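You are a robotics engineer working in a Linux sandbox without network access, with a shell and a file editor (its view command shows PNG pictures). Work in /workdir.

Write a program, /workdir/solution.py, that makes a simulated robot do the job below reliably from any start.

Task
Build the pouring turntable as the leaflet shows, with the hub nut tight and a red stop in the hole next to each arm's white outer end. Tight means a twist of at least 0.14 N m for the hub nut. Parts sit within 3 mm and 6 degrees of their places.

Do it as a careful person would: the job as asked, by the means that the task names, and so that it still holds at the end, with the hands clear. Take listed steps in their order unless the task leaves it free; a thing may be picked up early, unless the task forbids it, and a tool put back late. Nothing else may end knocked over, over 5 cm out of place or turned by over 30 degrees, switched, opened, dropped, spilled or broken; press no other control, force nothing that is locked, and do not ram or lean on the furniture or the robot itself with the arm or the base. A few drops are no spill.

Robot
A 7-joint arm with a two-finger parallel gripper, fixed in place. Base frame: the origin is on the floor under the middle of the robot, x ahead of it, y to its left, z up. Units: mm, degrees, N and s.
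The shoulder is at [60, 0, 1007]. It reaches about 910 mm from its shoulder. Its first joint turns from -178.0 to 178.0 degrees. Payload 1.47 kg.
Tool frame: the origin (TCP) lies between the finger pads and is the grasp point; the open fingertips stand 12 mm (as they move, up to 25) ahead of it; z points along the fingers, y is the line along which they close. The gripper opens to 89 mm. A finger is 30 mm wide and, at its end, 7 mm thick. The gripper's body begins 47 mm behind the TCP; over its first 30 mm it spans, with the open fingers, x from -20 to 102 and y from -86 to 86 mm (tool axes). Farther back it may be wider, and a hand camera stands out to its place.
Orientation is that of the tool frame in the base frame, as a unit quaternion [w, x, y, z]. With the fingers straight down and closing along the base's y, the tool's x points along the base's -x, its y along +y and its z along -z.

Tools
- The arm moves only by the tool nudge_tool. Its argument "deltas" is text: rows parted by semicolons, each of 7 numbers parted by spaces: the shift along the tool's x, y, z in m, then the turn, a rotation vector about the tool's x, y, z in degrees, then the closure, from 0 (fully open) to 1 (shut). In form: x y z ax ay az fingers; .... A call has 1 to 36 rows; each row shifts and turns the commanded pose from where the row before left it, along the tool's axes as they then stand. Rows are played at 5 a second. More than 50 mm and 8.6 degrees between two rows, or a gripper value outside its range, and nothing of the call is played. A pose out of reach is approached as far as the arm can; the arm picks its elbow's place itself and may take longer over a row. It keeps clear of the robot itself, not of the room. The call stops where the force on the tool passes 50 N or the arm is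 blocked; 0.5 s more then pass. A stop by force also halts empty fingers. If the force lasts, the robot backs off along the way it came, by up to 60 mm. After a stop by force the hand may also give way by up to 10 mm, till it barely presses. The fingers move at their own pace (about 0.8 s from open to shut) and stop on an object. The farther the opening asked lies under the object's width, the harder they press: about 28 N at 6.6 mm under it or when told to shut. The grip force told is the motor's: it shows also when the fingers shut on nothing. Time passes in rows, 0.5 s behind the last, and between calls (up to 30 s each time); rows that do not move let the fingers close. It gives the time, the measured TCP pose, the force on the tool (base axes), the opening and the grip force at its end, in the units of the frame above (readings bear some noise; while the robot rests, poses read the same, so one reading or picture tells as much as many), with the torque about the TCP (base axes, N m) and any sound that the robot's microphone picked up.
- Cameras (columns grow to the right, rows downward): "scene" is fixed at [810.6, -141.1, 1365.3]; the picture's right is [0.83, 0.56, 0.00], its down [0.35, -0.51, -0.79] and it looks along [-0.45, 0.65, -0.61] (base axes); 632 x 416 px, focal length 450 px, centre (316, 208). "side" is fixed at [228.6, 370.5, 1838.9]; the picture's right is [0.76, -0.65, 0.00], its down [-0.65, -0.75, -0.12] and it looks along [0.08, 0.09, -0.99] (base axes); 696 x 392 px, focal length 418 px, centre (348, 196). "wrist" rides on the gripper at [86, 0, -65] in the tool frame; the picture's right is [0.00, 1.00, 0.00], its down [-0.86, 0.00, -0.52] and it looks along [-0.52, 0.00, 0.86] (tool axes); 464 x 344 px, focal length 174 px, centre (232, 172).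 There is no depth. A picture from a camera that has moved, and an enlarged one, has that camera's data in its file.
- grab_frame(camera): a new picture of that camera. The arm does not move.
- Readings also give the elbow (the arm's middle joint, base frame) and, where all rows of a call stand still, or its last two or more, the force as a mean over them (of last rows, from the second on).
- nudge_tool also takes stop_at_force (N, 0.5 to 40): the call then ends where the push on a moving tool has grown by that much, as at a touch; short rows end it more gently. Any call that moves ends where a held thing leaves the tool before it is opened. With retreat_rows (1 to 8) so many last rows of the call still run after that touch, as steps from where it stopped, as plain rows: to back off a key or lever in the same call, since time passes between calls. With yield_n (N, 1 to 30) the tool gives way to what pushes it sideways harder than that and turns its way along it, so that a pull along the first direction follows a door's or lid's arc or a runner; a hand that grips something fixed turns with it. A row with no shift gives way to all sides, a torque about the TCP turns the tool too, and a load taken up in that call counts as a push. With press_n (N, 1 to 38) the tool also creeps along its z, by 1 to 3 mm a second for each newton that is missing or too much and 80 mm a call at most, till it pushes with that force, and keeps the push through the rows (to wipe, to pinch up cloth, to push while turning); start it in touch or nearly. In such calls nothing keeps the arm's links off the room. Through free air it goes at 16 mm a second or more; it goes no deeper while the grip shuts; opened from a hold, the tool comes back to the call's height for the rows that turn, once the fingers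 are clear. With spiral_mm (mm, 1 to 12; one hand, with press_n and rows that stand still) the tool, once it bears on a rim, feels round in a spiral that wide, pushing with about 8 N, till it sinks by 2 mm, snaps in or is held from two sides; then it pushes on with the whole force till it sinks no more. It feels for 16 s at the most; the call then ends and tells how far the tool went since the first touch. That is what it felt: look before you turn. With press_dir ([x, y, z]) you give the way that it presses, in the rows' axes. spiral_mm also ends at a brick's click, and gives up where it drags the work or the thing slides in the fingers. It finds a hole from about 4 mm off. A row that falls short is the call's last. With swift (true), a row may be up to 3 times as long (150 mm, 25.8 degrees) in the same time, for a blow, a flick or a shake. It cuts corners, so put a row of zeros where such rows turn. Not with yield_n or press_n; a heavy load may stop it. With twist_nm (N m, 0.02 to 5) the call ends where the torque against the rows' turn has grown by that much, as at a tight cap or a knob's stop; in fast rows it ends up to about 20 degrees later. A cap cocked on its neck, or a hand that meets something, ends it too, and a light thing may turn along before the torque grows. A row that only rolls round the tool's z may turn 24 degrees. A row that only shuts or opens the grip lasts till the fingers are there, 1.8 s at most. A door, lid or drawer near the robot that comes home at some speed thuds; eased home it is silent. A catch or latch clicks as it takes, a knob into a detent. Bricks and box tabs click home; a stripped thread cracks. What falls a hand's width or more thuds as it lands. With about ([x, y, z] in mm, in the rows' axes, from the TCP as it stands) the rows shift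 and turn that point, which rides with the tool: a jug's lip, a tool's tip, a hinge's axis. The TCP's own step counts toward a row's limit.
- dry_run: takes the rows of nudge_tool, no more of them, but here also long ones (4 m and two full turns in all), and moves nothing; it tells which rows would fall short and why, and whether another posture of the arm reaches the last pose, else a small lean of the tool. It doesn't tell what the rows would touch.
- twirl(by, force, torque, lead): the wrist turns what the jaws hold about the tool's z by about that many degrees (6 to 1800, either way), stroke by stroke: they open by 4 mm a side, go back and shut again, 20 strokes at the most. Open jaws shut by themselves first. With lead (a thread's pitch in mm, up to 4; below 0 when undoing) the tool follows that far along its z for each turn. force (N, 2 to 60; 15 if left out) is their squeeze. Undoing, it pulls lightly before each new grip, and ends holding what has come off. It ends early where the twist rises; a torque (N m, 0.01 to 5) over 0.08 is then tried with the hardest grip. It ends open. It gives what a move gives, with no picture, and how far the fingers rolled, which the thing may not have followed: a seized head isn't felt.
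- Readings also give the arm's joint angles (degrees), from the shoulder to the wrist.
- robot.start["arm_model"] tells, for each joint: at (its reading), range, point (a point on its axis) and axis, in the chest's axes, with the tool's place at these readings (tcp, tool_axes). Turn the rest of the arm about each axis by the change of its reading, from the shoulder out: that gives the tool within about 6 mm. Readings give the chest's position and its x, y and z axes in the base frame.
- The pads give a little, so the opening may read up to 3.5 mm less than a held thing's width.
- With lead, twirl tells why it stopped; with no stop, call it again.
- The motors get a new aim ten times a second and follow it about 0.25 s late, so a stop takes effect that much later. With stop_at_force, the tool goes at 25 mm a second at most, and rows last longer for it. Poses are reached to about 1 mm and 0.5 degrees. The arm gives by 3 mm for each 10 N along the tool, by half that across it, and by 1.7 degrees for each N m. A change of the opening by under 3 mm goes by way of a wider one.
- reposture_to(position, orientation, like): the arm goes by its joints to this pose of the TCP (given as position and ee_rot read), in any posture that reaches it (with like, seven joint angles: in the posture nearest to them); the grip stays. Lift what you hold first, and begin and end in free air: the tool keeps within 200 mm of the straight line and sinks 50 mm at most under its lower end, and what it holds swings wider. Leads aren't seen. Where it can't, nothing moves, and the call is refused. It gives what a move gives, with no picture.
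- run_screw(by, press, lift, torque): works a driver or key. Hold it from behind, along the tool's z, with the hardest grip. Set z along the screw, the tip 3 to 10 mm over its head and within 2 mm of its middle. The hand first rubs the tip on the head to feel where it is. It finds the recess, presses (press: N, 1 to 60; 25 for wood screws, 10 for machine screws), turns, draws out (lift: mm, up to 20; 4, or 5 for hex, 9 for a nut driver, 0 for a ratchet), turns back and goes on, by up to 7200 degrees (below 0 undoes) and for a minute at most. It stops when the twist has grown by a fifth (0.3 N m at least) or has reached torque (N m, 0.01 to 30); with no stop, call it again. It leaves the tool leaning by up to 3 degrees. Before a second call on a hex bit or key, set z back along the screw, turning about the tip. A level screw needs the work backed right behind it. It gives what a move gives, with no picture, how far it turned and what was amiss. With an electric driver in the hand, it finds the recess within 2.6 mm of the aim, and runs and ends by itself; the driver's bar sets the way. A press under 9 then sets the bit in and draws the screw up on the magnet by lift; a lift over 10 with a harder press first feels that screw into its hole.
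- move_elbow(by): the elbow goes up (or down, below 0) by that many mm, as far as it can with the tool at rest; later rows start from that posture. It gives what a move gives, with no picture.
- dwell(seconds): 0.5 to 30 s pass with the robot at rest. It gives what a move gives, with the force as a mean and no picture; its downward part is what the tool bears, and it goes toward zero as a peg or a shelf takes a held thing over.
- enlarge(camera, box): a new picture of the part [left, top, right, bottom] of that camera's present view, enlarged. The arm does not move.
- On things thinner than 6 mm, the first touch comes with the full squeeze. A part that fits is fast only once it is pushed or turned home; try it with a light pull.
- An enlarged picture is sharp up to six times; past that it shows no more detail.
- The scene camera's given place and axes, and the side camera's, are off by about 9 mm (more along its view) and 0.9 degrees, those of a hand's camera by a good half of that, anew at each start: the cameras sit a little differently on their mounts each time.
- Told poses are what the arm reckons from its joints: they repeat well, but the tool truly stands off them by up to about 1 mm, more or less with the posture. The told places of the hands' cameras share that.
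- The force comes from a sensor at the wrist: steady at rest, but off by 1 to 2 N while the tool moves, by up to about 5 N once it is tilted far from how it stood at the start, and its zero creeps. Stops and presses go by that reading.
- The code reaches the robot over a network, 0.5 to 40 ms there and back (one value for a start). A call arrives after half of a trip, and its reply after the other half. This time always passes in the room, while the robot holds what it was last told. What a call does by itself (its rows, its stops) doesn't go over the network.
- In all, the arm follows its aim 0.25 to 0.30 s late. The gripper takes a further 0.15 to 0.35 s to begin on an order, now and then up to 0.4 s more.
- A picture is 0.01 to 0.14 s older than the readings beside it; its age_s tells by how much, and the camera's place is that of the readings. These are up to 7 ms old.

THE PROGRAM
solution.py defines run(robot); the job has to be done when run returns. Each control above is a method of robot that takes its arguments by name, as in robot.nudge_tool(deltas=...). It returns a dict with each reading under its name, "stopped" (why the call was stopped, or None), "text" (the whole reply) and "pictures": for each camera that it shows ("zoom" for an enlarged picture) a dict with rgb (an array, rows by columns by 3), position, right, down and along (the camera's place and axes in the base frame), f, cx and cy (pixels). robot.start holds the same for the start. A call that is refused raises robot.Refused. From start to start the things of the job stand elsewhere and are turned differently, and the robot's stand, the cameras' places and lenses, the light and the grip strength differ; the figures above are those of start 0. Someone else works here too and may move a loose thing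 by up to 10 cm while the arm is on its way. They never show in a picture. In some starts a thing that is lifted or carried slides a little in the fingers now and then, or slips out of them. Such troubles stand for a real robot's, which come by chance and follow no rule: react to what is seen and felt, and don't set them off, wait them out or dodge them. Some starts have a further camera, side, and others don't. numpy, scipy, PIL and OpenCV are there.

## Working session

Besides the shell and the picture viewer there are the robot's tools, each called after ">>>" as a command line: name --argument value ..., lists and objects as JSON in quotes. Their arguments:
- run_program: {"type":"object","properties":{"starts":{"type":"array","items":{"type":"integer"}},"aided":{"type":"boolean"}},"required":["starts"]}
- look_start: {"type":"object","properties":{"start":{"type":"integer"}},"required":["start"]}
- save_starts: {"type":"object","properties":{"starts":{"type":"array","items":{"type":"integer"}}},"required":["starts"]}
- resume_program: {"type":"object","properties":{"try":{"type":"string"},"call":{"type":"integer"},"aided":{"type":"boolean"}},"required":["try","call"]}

Start 0 reads:
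clock: 0.0
position: [355.0, 122.0, 982.5]
ee_rot: [-0.002, 0.001, 1.0, 0.0]
contact_force: [0.0, 0.0, 0.0]
ft_torque: [0.0, 0.0, 0.0]
opening: 88.9
finger_force: 0.1
joint angles: [55.4, -34.7, -27.7, 141.9, -16.2, 70.5, -142.3]
elbow: [7.0, -120.2, 1273.9]
chest position: [-0.1, -0.0, 1006.9]
chest axes: [[1.0, 0.0002, 0.0], [-0.0002, 1.0, 0.0], [0.0, 0.0, 1.0]]
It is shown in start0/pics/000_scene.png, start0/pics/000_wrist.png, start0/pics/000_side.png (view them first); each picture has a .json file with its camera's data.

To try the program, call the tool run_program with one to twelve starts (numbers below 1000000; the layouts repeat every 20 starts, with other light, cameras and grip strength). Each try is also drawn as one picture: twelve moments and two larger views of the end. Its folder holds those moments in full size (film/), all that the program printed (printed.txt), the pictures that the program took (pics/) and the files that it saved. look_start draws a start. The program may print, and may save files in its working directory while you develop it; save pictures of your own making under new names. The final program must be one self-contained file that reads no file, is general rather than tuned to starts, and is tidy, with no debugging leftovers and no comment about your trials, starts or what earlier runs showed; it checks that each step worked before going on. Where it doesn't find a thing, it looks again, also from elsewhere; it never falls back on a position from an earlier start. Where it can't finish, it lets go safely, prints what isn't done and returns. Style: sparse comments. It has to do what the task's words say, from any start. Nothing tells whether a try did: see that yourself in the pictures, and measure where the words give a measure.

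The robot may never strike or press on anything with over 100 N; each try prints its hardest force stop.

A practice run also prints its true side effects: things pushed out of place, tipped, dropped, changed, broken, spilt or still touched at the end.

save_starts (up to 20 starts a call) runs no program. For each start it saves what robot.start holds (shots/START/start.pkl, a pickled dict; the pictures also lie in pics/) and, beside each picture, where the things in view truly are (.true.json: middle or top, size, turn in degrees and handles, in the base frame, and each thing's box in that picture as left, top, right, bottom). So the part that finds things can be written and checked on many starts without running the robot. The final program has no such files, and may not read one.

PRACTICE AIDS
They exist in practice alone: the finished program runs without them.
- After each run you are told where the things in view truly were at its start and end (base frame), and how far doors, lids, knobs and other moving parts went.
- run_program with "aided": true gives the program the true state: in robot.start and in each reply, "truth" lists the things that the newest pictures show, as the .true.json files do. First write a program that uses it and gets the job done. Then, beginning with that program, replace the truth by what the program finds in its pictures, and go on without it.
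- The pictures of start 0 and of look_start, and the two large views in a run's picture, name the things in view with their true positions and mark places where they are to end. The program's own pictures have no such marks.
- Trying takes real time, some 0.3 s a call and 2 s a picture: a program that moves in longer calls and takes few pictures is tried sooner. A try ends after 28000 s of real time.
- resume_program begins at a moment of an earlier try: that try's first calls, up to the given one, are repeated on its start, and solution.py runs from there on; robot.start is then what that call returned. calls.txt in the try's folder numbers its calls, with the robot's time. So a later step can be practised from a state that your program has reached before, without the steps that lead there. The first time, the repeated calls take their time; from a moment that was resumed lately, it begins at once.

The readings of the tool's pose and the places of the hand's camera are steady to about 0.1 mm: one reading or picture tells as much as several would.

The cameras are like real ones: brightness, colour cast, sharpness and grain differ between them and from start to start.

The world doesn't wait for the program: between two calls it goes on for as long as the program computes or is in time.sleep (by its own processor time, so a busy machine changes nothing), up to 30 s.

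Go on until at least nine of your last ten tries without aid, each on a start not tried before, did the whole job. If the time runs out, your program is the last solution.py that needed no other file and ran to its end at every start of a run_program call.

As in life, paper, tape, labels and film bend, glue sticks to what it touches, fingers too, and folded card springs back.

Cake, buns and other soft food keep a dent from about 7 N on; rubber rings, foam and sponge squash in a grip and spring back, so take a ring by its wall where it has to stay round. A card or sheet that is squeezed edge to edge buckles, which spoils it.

```bash
cd /workdir && ls -laR . | head -50 && cat start0/pics/*.json && nproc && free -g && python3 -c "import numpy, scipy, cv2, PIL; print(numpy.__version__, scipy.__version__, cv2.__version__, PIL.__version__)"
```

```text
.:
total 16
drwxr-xr-x  4 agent agent 4096 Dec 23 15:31 .
drwxr-xr-x 22 root  root  4096 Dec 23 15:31 ..
drwxr-xr-x  2 agent agent 4096 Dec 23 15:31 pics
drwxr-xr-x  3 agent agent 4096 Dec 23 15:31 start0

./pics:
total 8
drwxr-xr-x 2 agent agent 4096 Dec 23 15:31 .
drwxr-xr-x 4 agent agent 4096 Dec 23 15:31 ..

./start0:
total 12
drwxr-xr-x 3 agent agent 4096 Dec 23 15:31 .
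drwxr-xr-x 4 agent agent 4096 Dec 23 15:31 ..
drwxr-xr-x 2 agent agent 4096 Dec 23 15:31 pics

./start0/pics:
total 996
drwxr-xr-x 2 agent agent   4096 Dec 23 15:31 .
drwxr-xr-x 3 agent agent   4096 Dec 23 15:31 ..
-rw-r--r-- 1 agent agent    194 Jan  1  1970 000_scene.json
-rw-r--r-- 1 agent agent 360211 Jan  1  1970 000_scene.png
-rw-r--r-- 1 agent agent    196 Jan  1  1970 000_side.json
-rw-r--r-- 1 agent agent 407548 Jan  1  1970 000_side.png
-rw-r--r-- 1 agent agent    194 Jan  1  1970 000_wrist.json
-rw-r--r-- 1 agent agent 228076 Jan  1  1970 000_wrist.png
{"position": [810.6, -141.1, 1365.3], "right": [0.8262, 0.5633, 0.0], "down": [0.3453, -0.5065, -0.7901], "along": [-0.445, 0.6528, -0.613], "f": 449.8, "cx": 316.0, "cy": 208.0, "age_s": 0.098}{"position": [228.6, 370.5, 1838.9], "right": [0.7593, -0.6508, 0.0], "down": [-0.6462, -0.7539, -0.1187], "along": [0.0773, 0.0902, -0.9929], "f": 418.5, "cx": 348.0, "cy": 196.0, "age_s": 0.088}{"position": [269.4, 122.5, 1048.2], "right": [0.0011, 1.0, 0.0003], "down": [0.8576, -0.0011, 0.5144], "along": [0.5144, -0.0003, -0.8576], "f": 173.6, "cx": 232.0, "cy": 172.0, "age_s": 0.025}2
               total        used        free      shared  buff/cache   available
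Mem:               3           0           3           0           0           3
Swap:              0           0           0
2.3.5 1.16.1 4.12.0 12.3.0
```

View /workdir/start0/pics/000_scene.png

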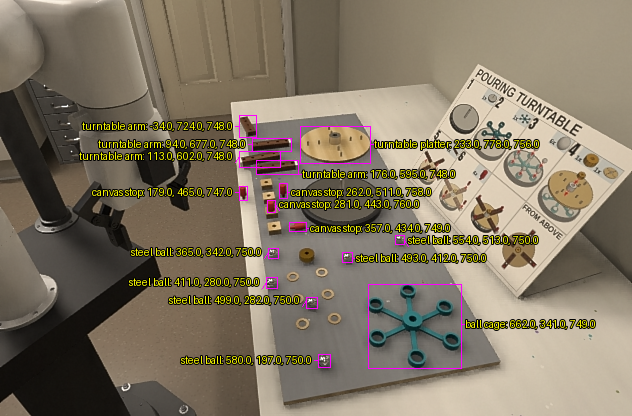

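View /workdir/start0/pics/000_wrist.png

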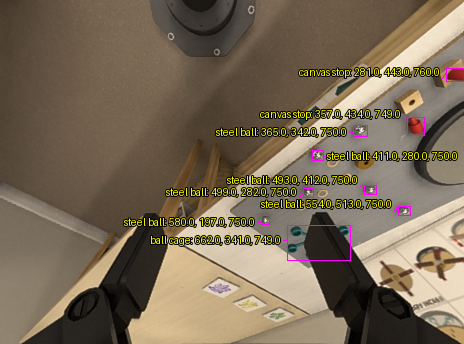

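View /workdir/start0/pics/000_side.png

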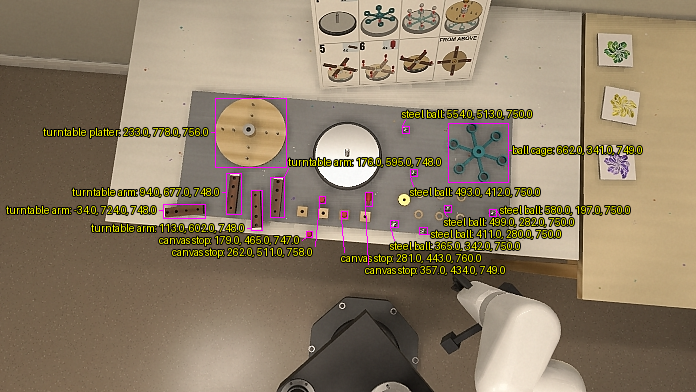

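>>> save_starts --starts '[0,1,2,3,4,5,6,7,8,9,10,11,12,13,14,15,16,17,18,19]'

```text
shots/0: start.pkl, pics/000_scene.true.json, pics/000_wrist.true.json, pics/000_side.true.json
shots/1: start.pkl, pics/000_scene.true.json, pics/000_wrist.true.json, pics/000_side.true.json
shots/2: start.pkl, pics/000_scene.true.json, pics/000_wrist.true.json, pics/000_side.true.json
shots/3: start.pkl, pics/000_scene.true.json, pics/000_wrist.true.json, pics/000_side.true.json
shots/4: start.pkl, pics/000_scene.true.json, pics/000_wrist.true.json, pics/000_side.true.json
shots/5: start.pkl, pics/000_scene.true.json, pics/000_wrist.true.json, pics/000_side.true.json
shots/6: start.pkl, pics/000_scene.true.json, pics/000_wrist.true.json, pics/000_side.true.json
shots/7: start.pkl, pics/000_scene.true.json, pics/000_wrist.true.json, pics/000_side.true.json
shots/8: start.pkl, pics/000_scene.true.json, pics/000_wrist.true.json, pics/000_side.true.json
shots/9: start.pkl, pics/000_scene.true.json, pics/000_wrist.true.json, pics/000_side.true.json
shots/10: start.pkl, pics/000_scene.true.json, pics/000_wrist.true.json, pics/000_side.true.json
shots/11: start.pkl, pics/000_scene.true.json, pics/000_wrist.true.json, pics/000_side.true.json
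shots/12: start.pkl, pics/000_scene.true.json, pics/000_wrist.true.json, pics/000_side.true.json
shots/13: start.pkl, pics/000_scene.true.json, pics/000_wrist.true.json, pics/000_side.true.json
shots/14: start.pkl, pics/000_scene.true.json, pics/000_wrist.true.json, pics/000_side.true.json
shots/15: start.pkl, pics/000_scene.true.json, pics/000_wrist.true.json, pics/000_side.true.json
shots/16: start.pkl, pics/000_scene.true.json, pics/000_wrist.true.json, pics/000_side.true.json
shots/17: start.pkl, pics/000_scene.true.json, pics/000_wrist.true.json, pics/000_side.true.json
shots/18: start.pkl, pics/000_scene.true.json, pics/000_wrist.true.json, pics/000_side.true.json
shots/19: start.pkl, pics/000_scene.true.json, pics/000_wrist.true.json, pics/000_side.true.json
```

```bash
cd /workdir && ls shots shots/0 shots/0/pics && cat shots/0/pics/*scene.true.json && python3 -c "
import pickle
d=pickle.load(open('shots/0/start.pkl','rb'))
for k,v in d.items():
    if k!='pictures': print(k, v)
"
```

```text
shots:
0
1
10
11
12
13
14
15
16
17
18
19
2
3
4
5
6
7
8
9

shots/0:
pics
start.pkl

shots/0/pics:
000_scene.json
000_scene.png
000_scene.true.json
000_side.json
000_side.png
000_side.true.json
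000_wrist.json
000_wrist.png
000_wrist.true.json
{"time_s": 0.0, "things": [{"name": "ball cage", "centre": [662.0, 341.0, 749.0], "size": [163.0, 144.0, 16.0], "yaw": 61.0, "tilt": 0, "foot_top_z": [741.0, 757.0], "box": [368, 284, 461, 368]}, {"name": "steel ball", "centre": [580.0, 197.0, 750.0], "size": [19.0, 19.0, 19.0], "yaw": -174.0, "tilt": 0, "foot_top_z": [741.0, 760.0], "box": [318, 354, 330, 367]}, {"name": "steel ball", "centre": [493.0, 412.0, 750.0], "size": [19.0, 19.0, 19.0], "yaw": 31.0, "tilt": 0, "foot_top_z": [741.0, 760.0], "box": [342, 252, 352, 262]}, {"name": "steel ball", "centre": [499.0, 282.0, 750.0], "size": [19.0, 19.0, 19.0], "yaw": 57.0, "tilt": 0, "foot_top_z": [741.0, 760.0], "box": [306, 297, 317, 308]}, {"name": "steel ball", "centre": [411.0, 280.0, 750.0], "size": [19.0, 19.0, 19.0], "yaw": 170.0, "tilt": 0, "foot_top_z": [741.0, 760.0], "box": [266, 277, 277, 288]}, {"name": "steel ball", "centre": [554.0, 513.0, 750.0], "size": [19.0, 19.0, 19.0], "yaw": -17.0, "tilt": 0, "foot_top_z": [741.0, 760.0], "box": [395, 235, 404, 244]}, {"name": "steel ball", "centre": [365.0, 342.0, 750.0], "size": [19.0, 19.0, 19.0], "yaw": 60.0, "tilt": 0, "foot_top_z": [741.0, 760.0], "box": [268, 248, 278, 258]}, {"name": "turntable platter", "centre": [233.0, 778.0, 756.0], "size": [190.0, 190.0, 30.0], "yaw": -45.0, "tilt": 0, "foot_top_z": [741.0, 771.0], "box": [300, 126, 370, 163]}, {"name": "turntable arm", "centre": [-34.0, 724.0, 748.0], "size": [104.0, 24.0, 14.0], "yaw": 145.0, "tilt": 0, "foot_top_z": [741.0, 755.0], "box": [239, 115, 256, 137]}, {"name": "canvas stop", "centre": [179.0, 465.0, 747.0], "size": [16.0, 16.0, 34.0], "yaw": -103.0, "tilt": 0, "foot_top_z": [730.0, 764.0], "box": [239, 186, 247, 200]}, {"name": "turntable arm",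 "centre": [94.0, 677.0, 748.0], "size": [104.0, 24.0, 14.0], "yaw": 45.0, "tilt": 0, "foot_top_z": [741.0, 755.0], "box": [252, 138, 291, 151]}, {"name": "canvas stop", "centre": [262.0, 511.0, 758.0], "size": [16.0, 16.0, 34.0], "yaw": 12.0, "tilt": 0, "foot_top_z": [741.0, 775.0], "box": [279, 183, 287, 198]}, {"name": "turntable arm", "centre": [113.0, 602.0, 748.0], "size": [104.0, 24.0, 14.0], "yaw": -127.0, "tilt": 0, "foot_top_z": [741.0, 755.0], "box": [239, 151, 280, 167]}, {"name": "canvas stop", "centre": [281.0, 443.0, 760.0], "size": [16.0, 16.0, 34.0], "yaw": -45.0, "tilt": 0, "foot_top_z": [743.0, 777.0], "box": [267, 200, 275, 212]}, {"name": "turntable arm", "centre": [176.0, 595.0, 748.0], "size": [104.0, 24.0, 14.0], "yaw": 45.0, "tilt": 0, "foot_top_z": [741.0, 755.0], "box": [256, 160, 298, 174]}, {"name": "canvas stop", "centre": [357.0, 434.0, 749.0], "size": [16.0, 16.0, 34.0], "yaw": 135.0, "tilt": 90, "foot_top_z": [738.0, 760.0], "box": [289, 222, 306, 231]}]}stopped None
text clock: 0.0
position: [355.0, 122.0, 982.5]
ee_rot: [-0.002, 0.001, 1.0, 0.0]
contact_force: [0.0, 0.0, 0.0]
ft_torque: [0.0, 0.0, 0.0]
opening: 88.9
finger_force: 0.1
joint angles: [55.4, -34.7, -27.7, 141.9, -16.2, 70.5, -142.3]
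elbow: [7.0, -120.2, 1273.9]
chest position: [-0.1, -0.0, 1006.9]
chest axes: [[1.0, 0.0002, 0.0], [-0.0002, 1.0, 0.0], [0.0, 0.0, 1.0]]
clock 0.0
position [355.0, 122.0, 982.5]
ee_rot [-0.002, 0.001, 1.0, 0.0]
contact_force [0.0, 0.0, 0.0]
ft_torque [0.0, 0.0, 0.0]
opening 88.9
finger_force 0.1
joint angles [55.4, -34.7, -27.7, 141.9, -16.2, 70.5, -142.3]
elbow [7.0, -120.2, 1273.9]
chest position [-0.1, -0.0, 1006.9]
chest axes [[1.0, 0.0002, 0.0], [-0.0002, 1.0, 0.0], [0.0, 0.0, 1.0]]
arm_model {'at': [55.36, -34.67, -27.67, 141.89, -16.19, 70.49, -142.28], 'range': [[-175.0, 175.0], [-116.0, 118.0], [-175.0, 175.0], [-3.0, 181.0], [-175.0, 175.0], [-95.0, 178.0], [-175.0, 175.0]], 'point': [[60.0, 0.0, 0.0], [60.0, 0.0, 0.0], [-34.8, -137.1, 241.0], [7.0, -119.5, 267.4], [295.5, 75.5, 222.3], [295.5, 75.5, 222.3], [355.4, 121.9, 125.2]], 'axis': [[0.0, 0.0, 1.0], [-0.8227, 0.5684, 0.0], [-0.3234, -0.4681, 0.8224], [-0.5116, 0.8176, 0.2642], [0.7457, 0.5753, -0.3362], [-0.6103, 0.7921, 0.0016], [-0.0028, -0.0001, -1.0]], 'slides': [False, False, False, False, False, False, False], 'tcp': [355.0, 121.9, -24.6], 'tool_axes': [[-1.0, 0.0018, 0.0028], [0.0018, 1.0, -0.0001], [-0.0028, -0.0001, -1.0]]}
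```

```bash
cd /workdir && cat > solution.py <<'EOF'
def run(robot):
    robot.enlarge(camera="scene", box=[410, 55, 632, 305])
    robot.enlarge(camera="scene", box=[440, 60, 540, 170])
    robot.enlarge(camera="scene", box=[520, 90, 632, 220])
    robot.enlarge(camera="scene", box=[410, 130, 520, 250])
    robot.enlarge(camera="scene", box=[480, 180, 590, 300])
    robot.enlarge(camera="side", box=[310, 0, 500, 95])
    robot.enlarge(camera="side", box=[155, 160, 300, 245])
    robot.enlarge(camera="side", box=[285, 180, 400, 245])
    robot.enlarge(camera="side", box=[380, 170, 510, 245])
    robot.enlarge(camera="side", box=[200, 90, 300, 175])
    robot.enlarge(camera="side", box=[300, 110, 400, 195])
    robot.enlarge(camera="scene", box=[230, 105, 380, 180])
    robot.enlarge(camera="scene", box=[230, 170, 390, 270])
    robot.enlarge(camera="scene", box=[255, 235, 365, 335])
    robot.enlarge(camera="scene", box=[360, 275, 470, 375])
EOF
python3 - <<'EOF'
from PIL import Image
import glob
ims=[Image.open(f'/workdir/shots/{i}/pics/000_scene.png') for i in range(20)]
print([im.size for im in ims])
for k in range(4):
    W=Image.new('RGB',(700*3,480*2))
    for j in range(6):
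        if k*6+j<20: W.paste(ims[k*6+j],(700*(j%3),480*(j//3)))
    W.save(f'/tmp/m{k}.png')
EOF
```

```text
[(632, 416), (632, 416), (632, 416), (632, 416), (632, 416), (632, 416), (632, 416), (632, 416), (632, 416), (632, 416), (632, 416), (632, 416), (632, 416), (632, 416), (632, 416), (632, 416), (632, 416), (632, 416), (632, 416), (632, 416)]
```

>>> run_program --starts '[0]' --aided true

```text
start 0: the program ran to its end; ended at 1 s after 15 calls; force stops 0; side effects: none; picture: runs/002_start0/film.png
truly, at the start (base frame, mm): ball cage middle [662.0, 341.0, 749.0], turned 61.0 degrees; steel ball middle [580.0, 197.0, 750.0], turned -174.0 degrees; steel ball middle [493.0, 412.0, 750.0], turned 31.0 degrees; steel ball middle [499.0, 282.0, 750.0], turned 57.0 degrees; steel ball middle [411.0, 280.0, 750.0], turned 170.0 degrees; steel ball middle [554.0, 513.0, 750.0], turned -17.0 degrees; steel ball middle [365.0, 342.0, 750.0], turned 60.0 degrees; turntable platter middle [233.0, 778.0, 756.0], turned -45.0 degrees; turntable arm middle [-34.0, 724.0, 748.0], turned 145.0 degrees; canvas stop middle [179.0, 465.0, 747.0], turned -103.0 degrees; turntable arm middle [94.0, 677.0, 748.0], turned 45.0 degrees; canvas stop middle [262.0, 511.0, 758.0], turned 12.0 degrees; turntable arm middle [113.0, 602.0, 748.0], turned -127.0 degrees; canvas stop middle [281.0, 443.0, 760.0], turned -45.0 degrees; turntable arm middle [176.0, 595.0, 748.0], turned 45.0 degrees; canvas stop middle [357.0, 434.0, 749.0], turned 135.0 degrees
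truly, at the end (base frame, mm): ball cage middle [662.0, 341.0, 749.0], turned 61.0 degrees; steel ball middle [580.0, 197.0, 750.0], turned -174.0 degrees; steel ball middle [493.0, 412.0, 750.0], turned 31.0 degrees; steel ball middle [499.0, 282.0, 750.0], turned 57.0 degrees; steel ball middle [411.0, 280.0, 750.0], turned 170.0 degrees; steel ball middle [554.0, 513.0, 750.0], turned -17.0 degrees; steel ball middle [365.0, 342.0, 750.0], turned 60.0 degrees; turntable platter middle [233.0, 778.0, 756.0], turned -45.0 degrees; turntable arm middle [-34.0, 724.0, 748.0], turned 145.0 degrees; canvas stop middle [179.0, 465.0, 747.0], turned -103.0 degrees; turntable arm middle [94.0, 677.0, 748.0], turned 45.0 degrees; canvas stop middle [262.0, 511.0, 758.0], turned 12.0 degrees; turntable arm middle [113.0, 602.0, 748.0], turned -127.0 degrees; canvas stop middle [281.0, 443.0, 760.0], turned -45.0 degrees; turntable arm middle [176.0, 595.0, 748.0], turned 45.0 degrees; canvas stop middle [357.0, 434.0, 749.0], turned 135.0 degrees
```

```bash
cd /workdir && ls runs/002_start0 runs/002_start0/*/ && cat runs/002_start0/calls.txt && python3 -c "
from PIL import Image
import glob
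for f in sorted(glob.glob('runs/002_start0/pics/*.png')): print(f, Image.open(f).size)"
```

```text
runs/002_start0:
calls.txt
film
film.png
pics
printed.txt
solution.py

runs/002_start0/film/:
00_0s.png
01_0s.png
02_0s.png
03_0s.png
04_0s.png
05_0s.png
06_1s.png
07_1s.png
08_1s.png
09_1s.png
10_1s.png
11_1s.png

runs/002_start0/pics/:
000_scene.json
000_scene.png
000_side.json
000_side.png
000_wrist.json
000_wrist.png
001_zoom.json
001_zoom.png
002_zoom.json
002_zoom.png
003_zoom.json
003_zoom.png
004_zoom.json
004_zoom.png
005_zoom.json
005_zoom.png
006_zoom.json
006_zoom.png
007_zoom.json
007_zoom.png
008_zoom.json
008_zoom.png
009_zoom.json
009_zoom.png
010_zoom.json
010_zoom.png
011_zoom.json
011_zoom.png
012_zoom.json
012_zoom.png
013_zoom.json
013_zoom.png
014_zoom.json
014_zoom.png
015_zoom.json
015_zoom.png
1 0.0 s enlarge
2 0.1 s enlarge
3 0.1 s enlarge
4 0.1 s enlarge
5 0.2 s enlarge
6 0.2 s enlarge
7 0.2 s enlarge
8 0.3 s enlarge
9 0.3 s enlarge
10 0.3 s enlarge
11 0.4 s enlarge
12 0.4 s enlarge
13 0.5 s enlarge
14 0.5 s enlarge
15 0.5 s enlarge
runs/002_start0/pics/000_scene.png (632, 416)
runs/002_start0/pics/000_side.png (696, 392)
runs/002_start0/pics/000_wrist.png (464, 344)
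runs/002_start0/pics/001_zoom.png (632, 416)
runs/002_start0/pics/002_zoom.png (632, 416)
runs/002_start0/pics/003_zoom.png (632, 416)
runs/002_start0/pics/004_zoom.png (632, 416)
runs/002_start0/pics/005_zoom.png (632, 416)
runs/002_start0/pics/006_zoom.png (696, 392)
runs/002_start0/pics/007_zoom.png (696, 392)
runs/002_start0/pics/008_zoom.png (696, 392)
runs/002_start0/pics/009_zoom.png (696, 392)
runs/002_start0/pics/010_zoom.png (696, 392)
runs/002_start0/pics/011_zoom.png (696, 392)
runs/002_start0/pics/012_zoom.png (632, 416)
runs/002_start0/pics/013_zoom.png (632, 416)
runs/002_start0/pics/014_zoom.png (632, 416)
runs/002_start0/pics/015_zoom.png (632, 416)
```

View /workdir/runs/002_start0/film.png

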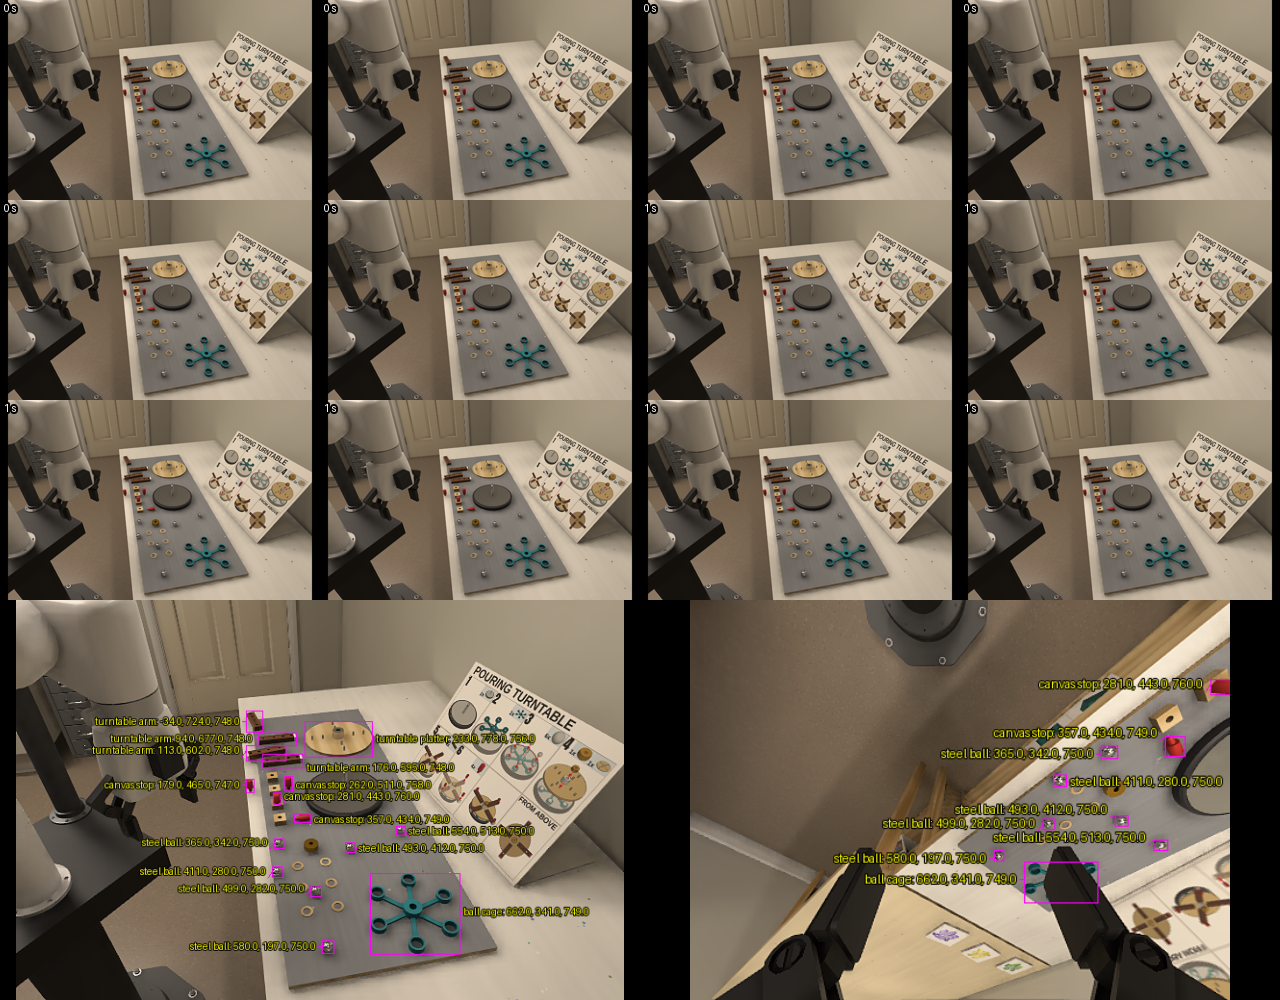

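```bash
cd /workdir && cat > mont.py <<'EOF'
import sys
from PIL import Image
def mont(files, out, cols=2, scale=1.0):
    ims=[Image.open(f).convert('RGB') if isinstance(f,str) else Image.fromarray(f) for f in files]
    ims=[im.resize((int(im.width*scale),int(im.height*scale)),Image.LANCZOS) for im in ims]
    w=max(i.width for i in ims); h=max(i.height for i in ims)
    rows=(len(ims)+cols-1)//cols
    W=Image.new('RGB',(w*cols,h*rows))
    for k,im in enumerate(ims): W.paste(im,(w*(k%cols),h*(k//cols)))
    W.save(out)
if __name__=='__main__':
    mont(sys.argv[4:], sys.argv[1], int(sys.argv[2]), float(sys.argv[3]))
EOF
P=runs/002_start0/pics; python3 mont.py /tmp/a.png 2 1.2 $P/002_zoom.png $P/003_zoom.png $P/004_zoom.png $P/005_zoom.png; python3 mont.py /tmp/b.png 2 1.1 $P/00[6-9]_zoom.png $P/01[01]_zoom.png;  python3 mont.py /tmp/c.png 2 1.2 $P/01[2-5]_zoom.png
```

```text
(no output)
```

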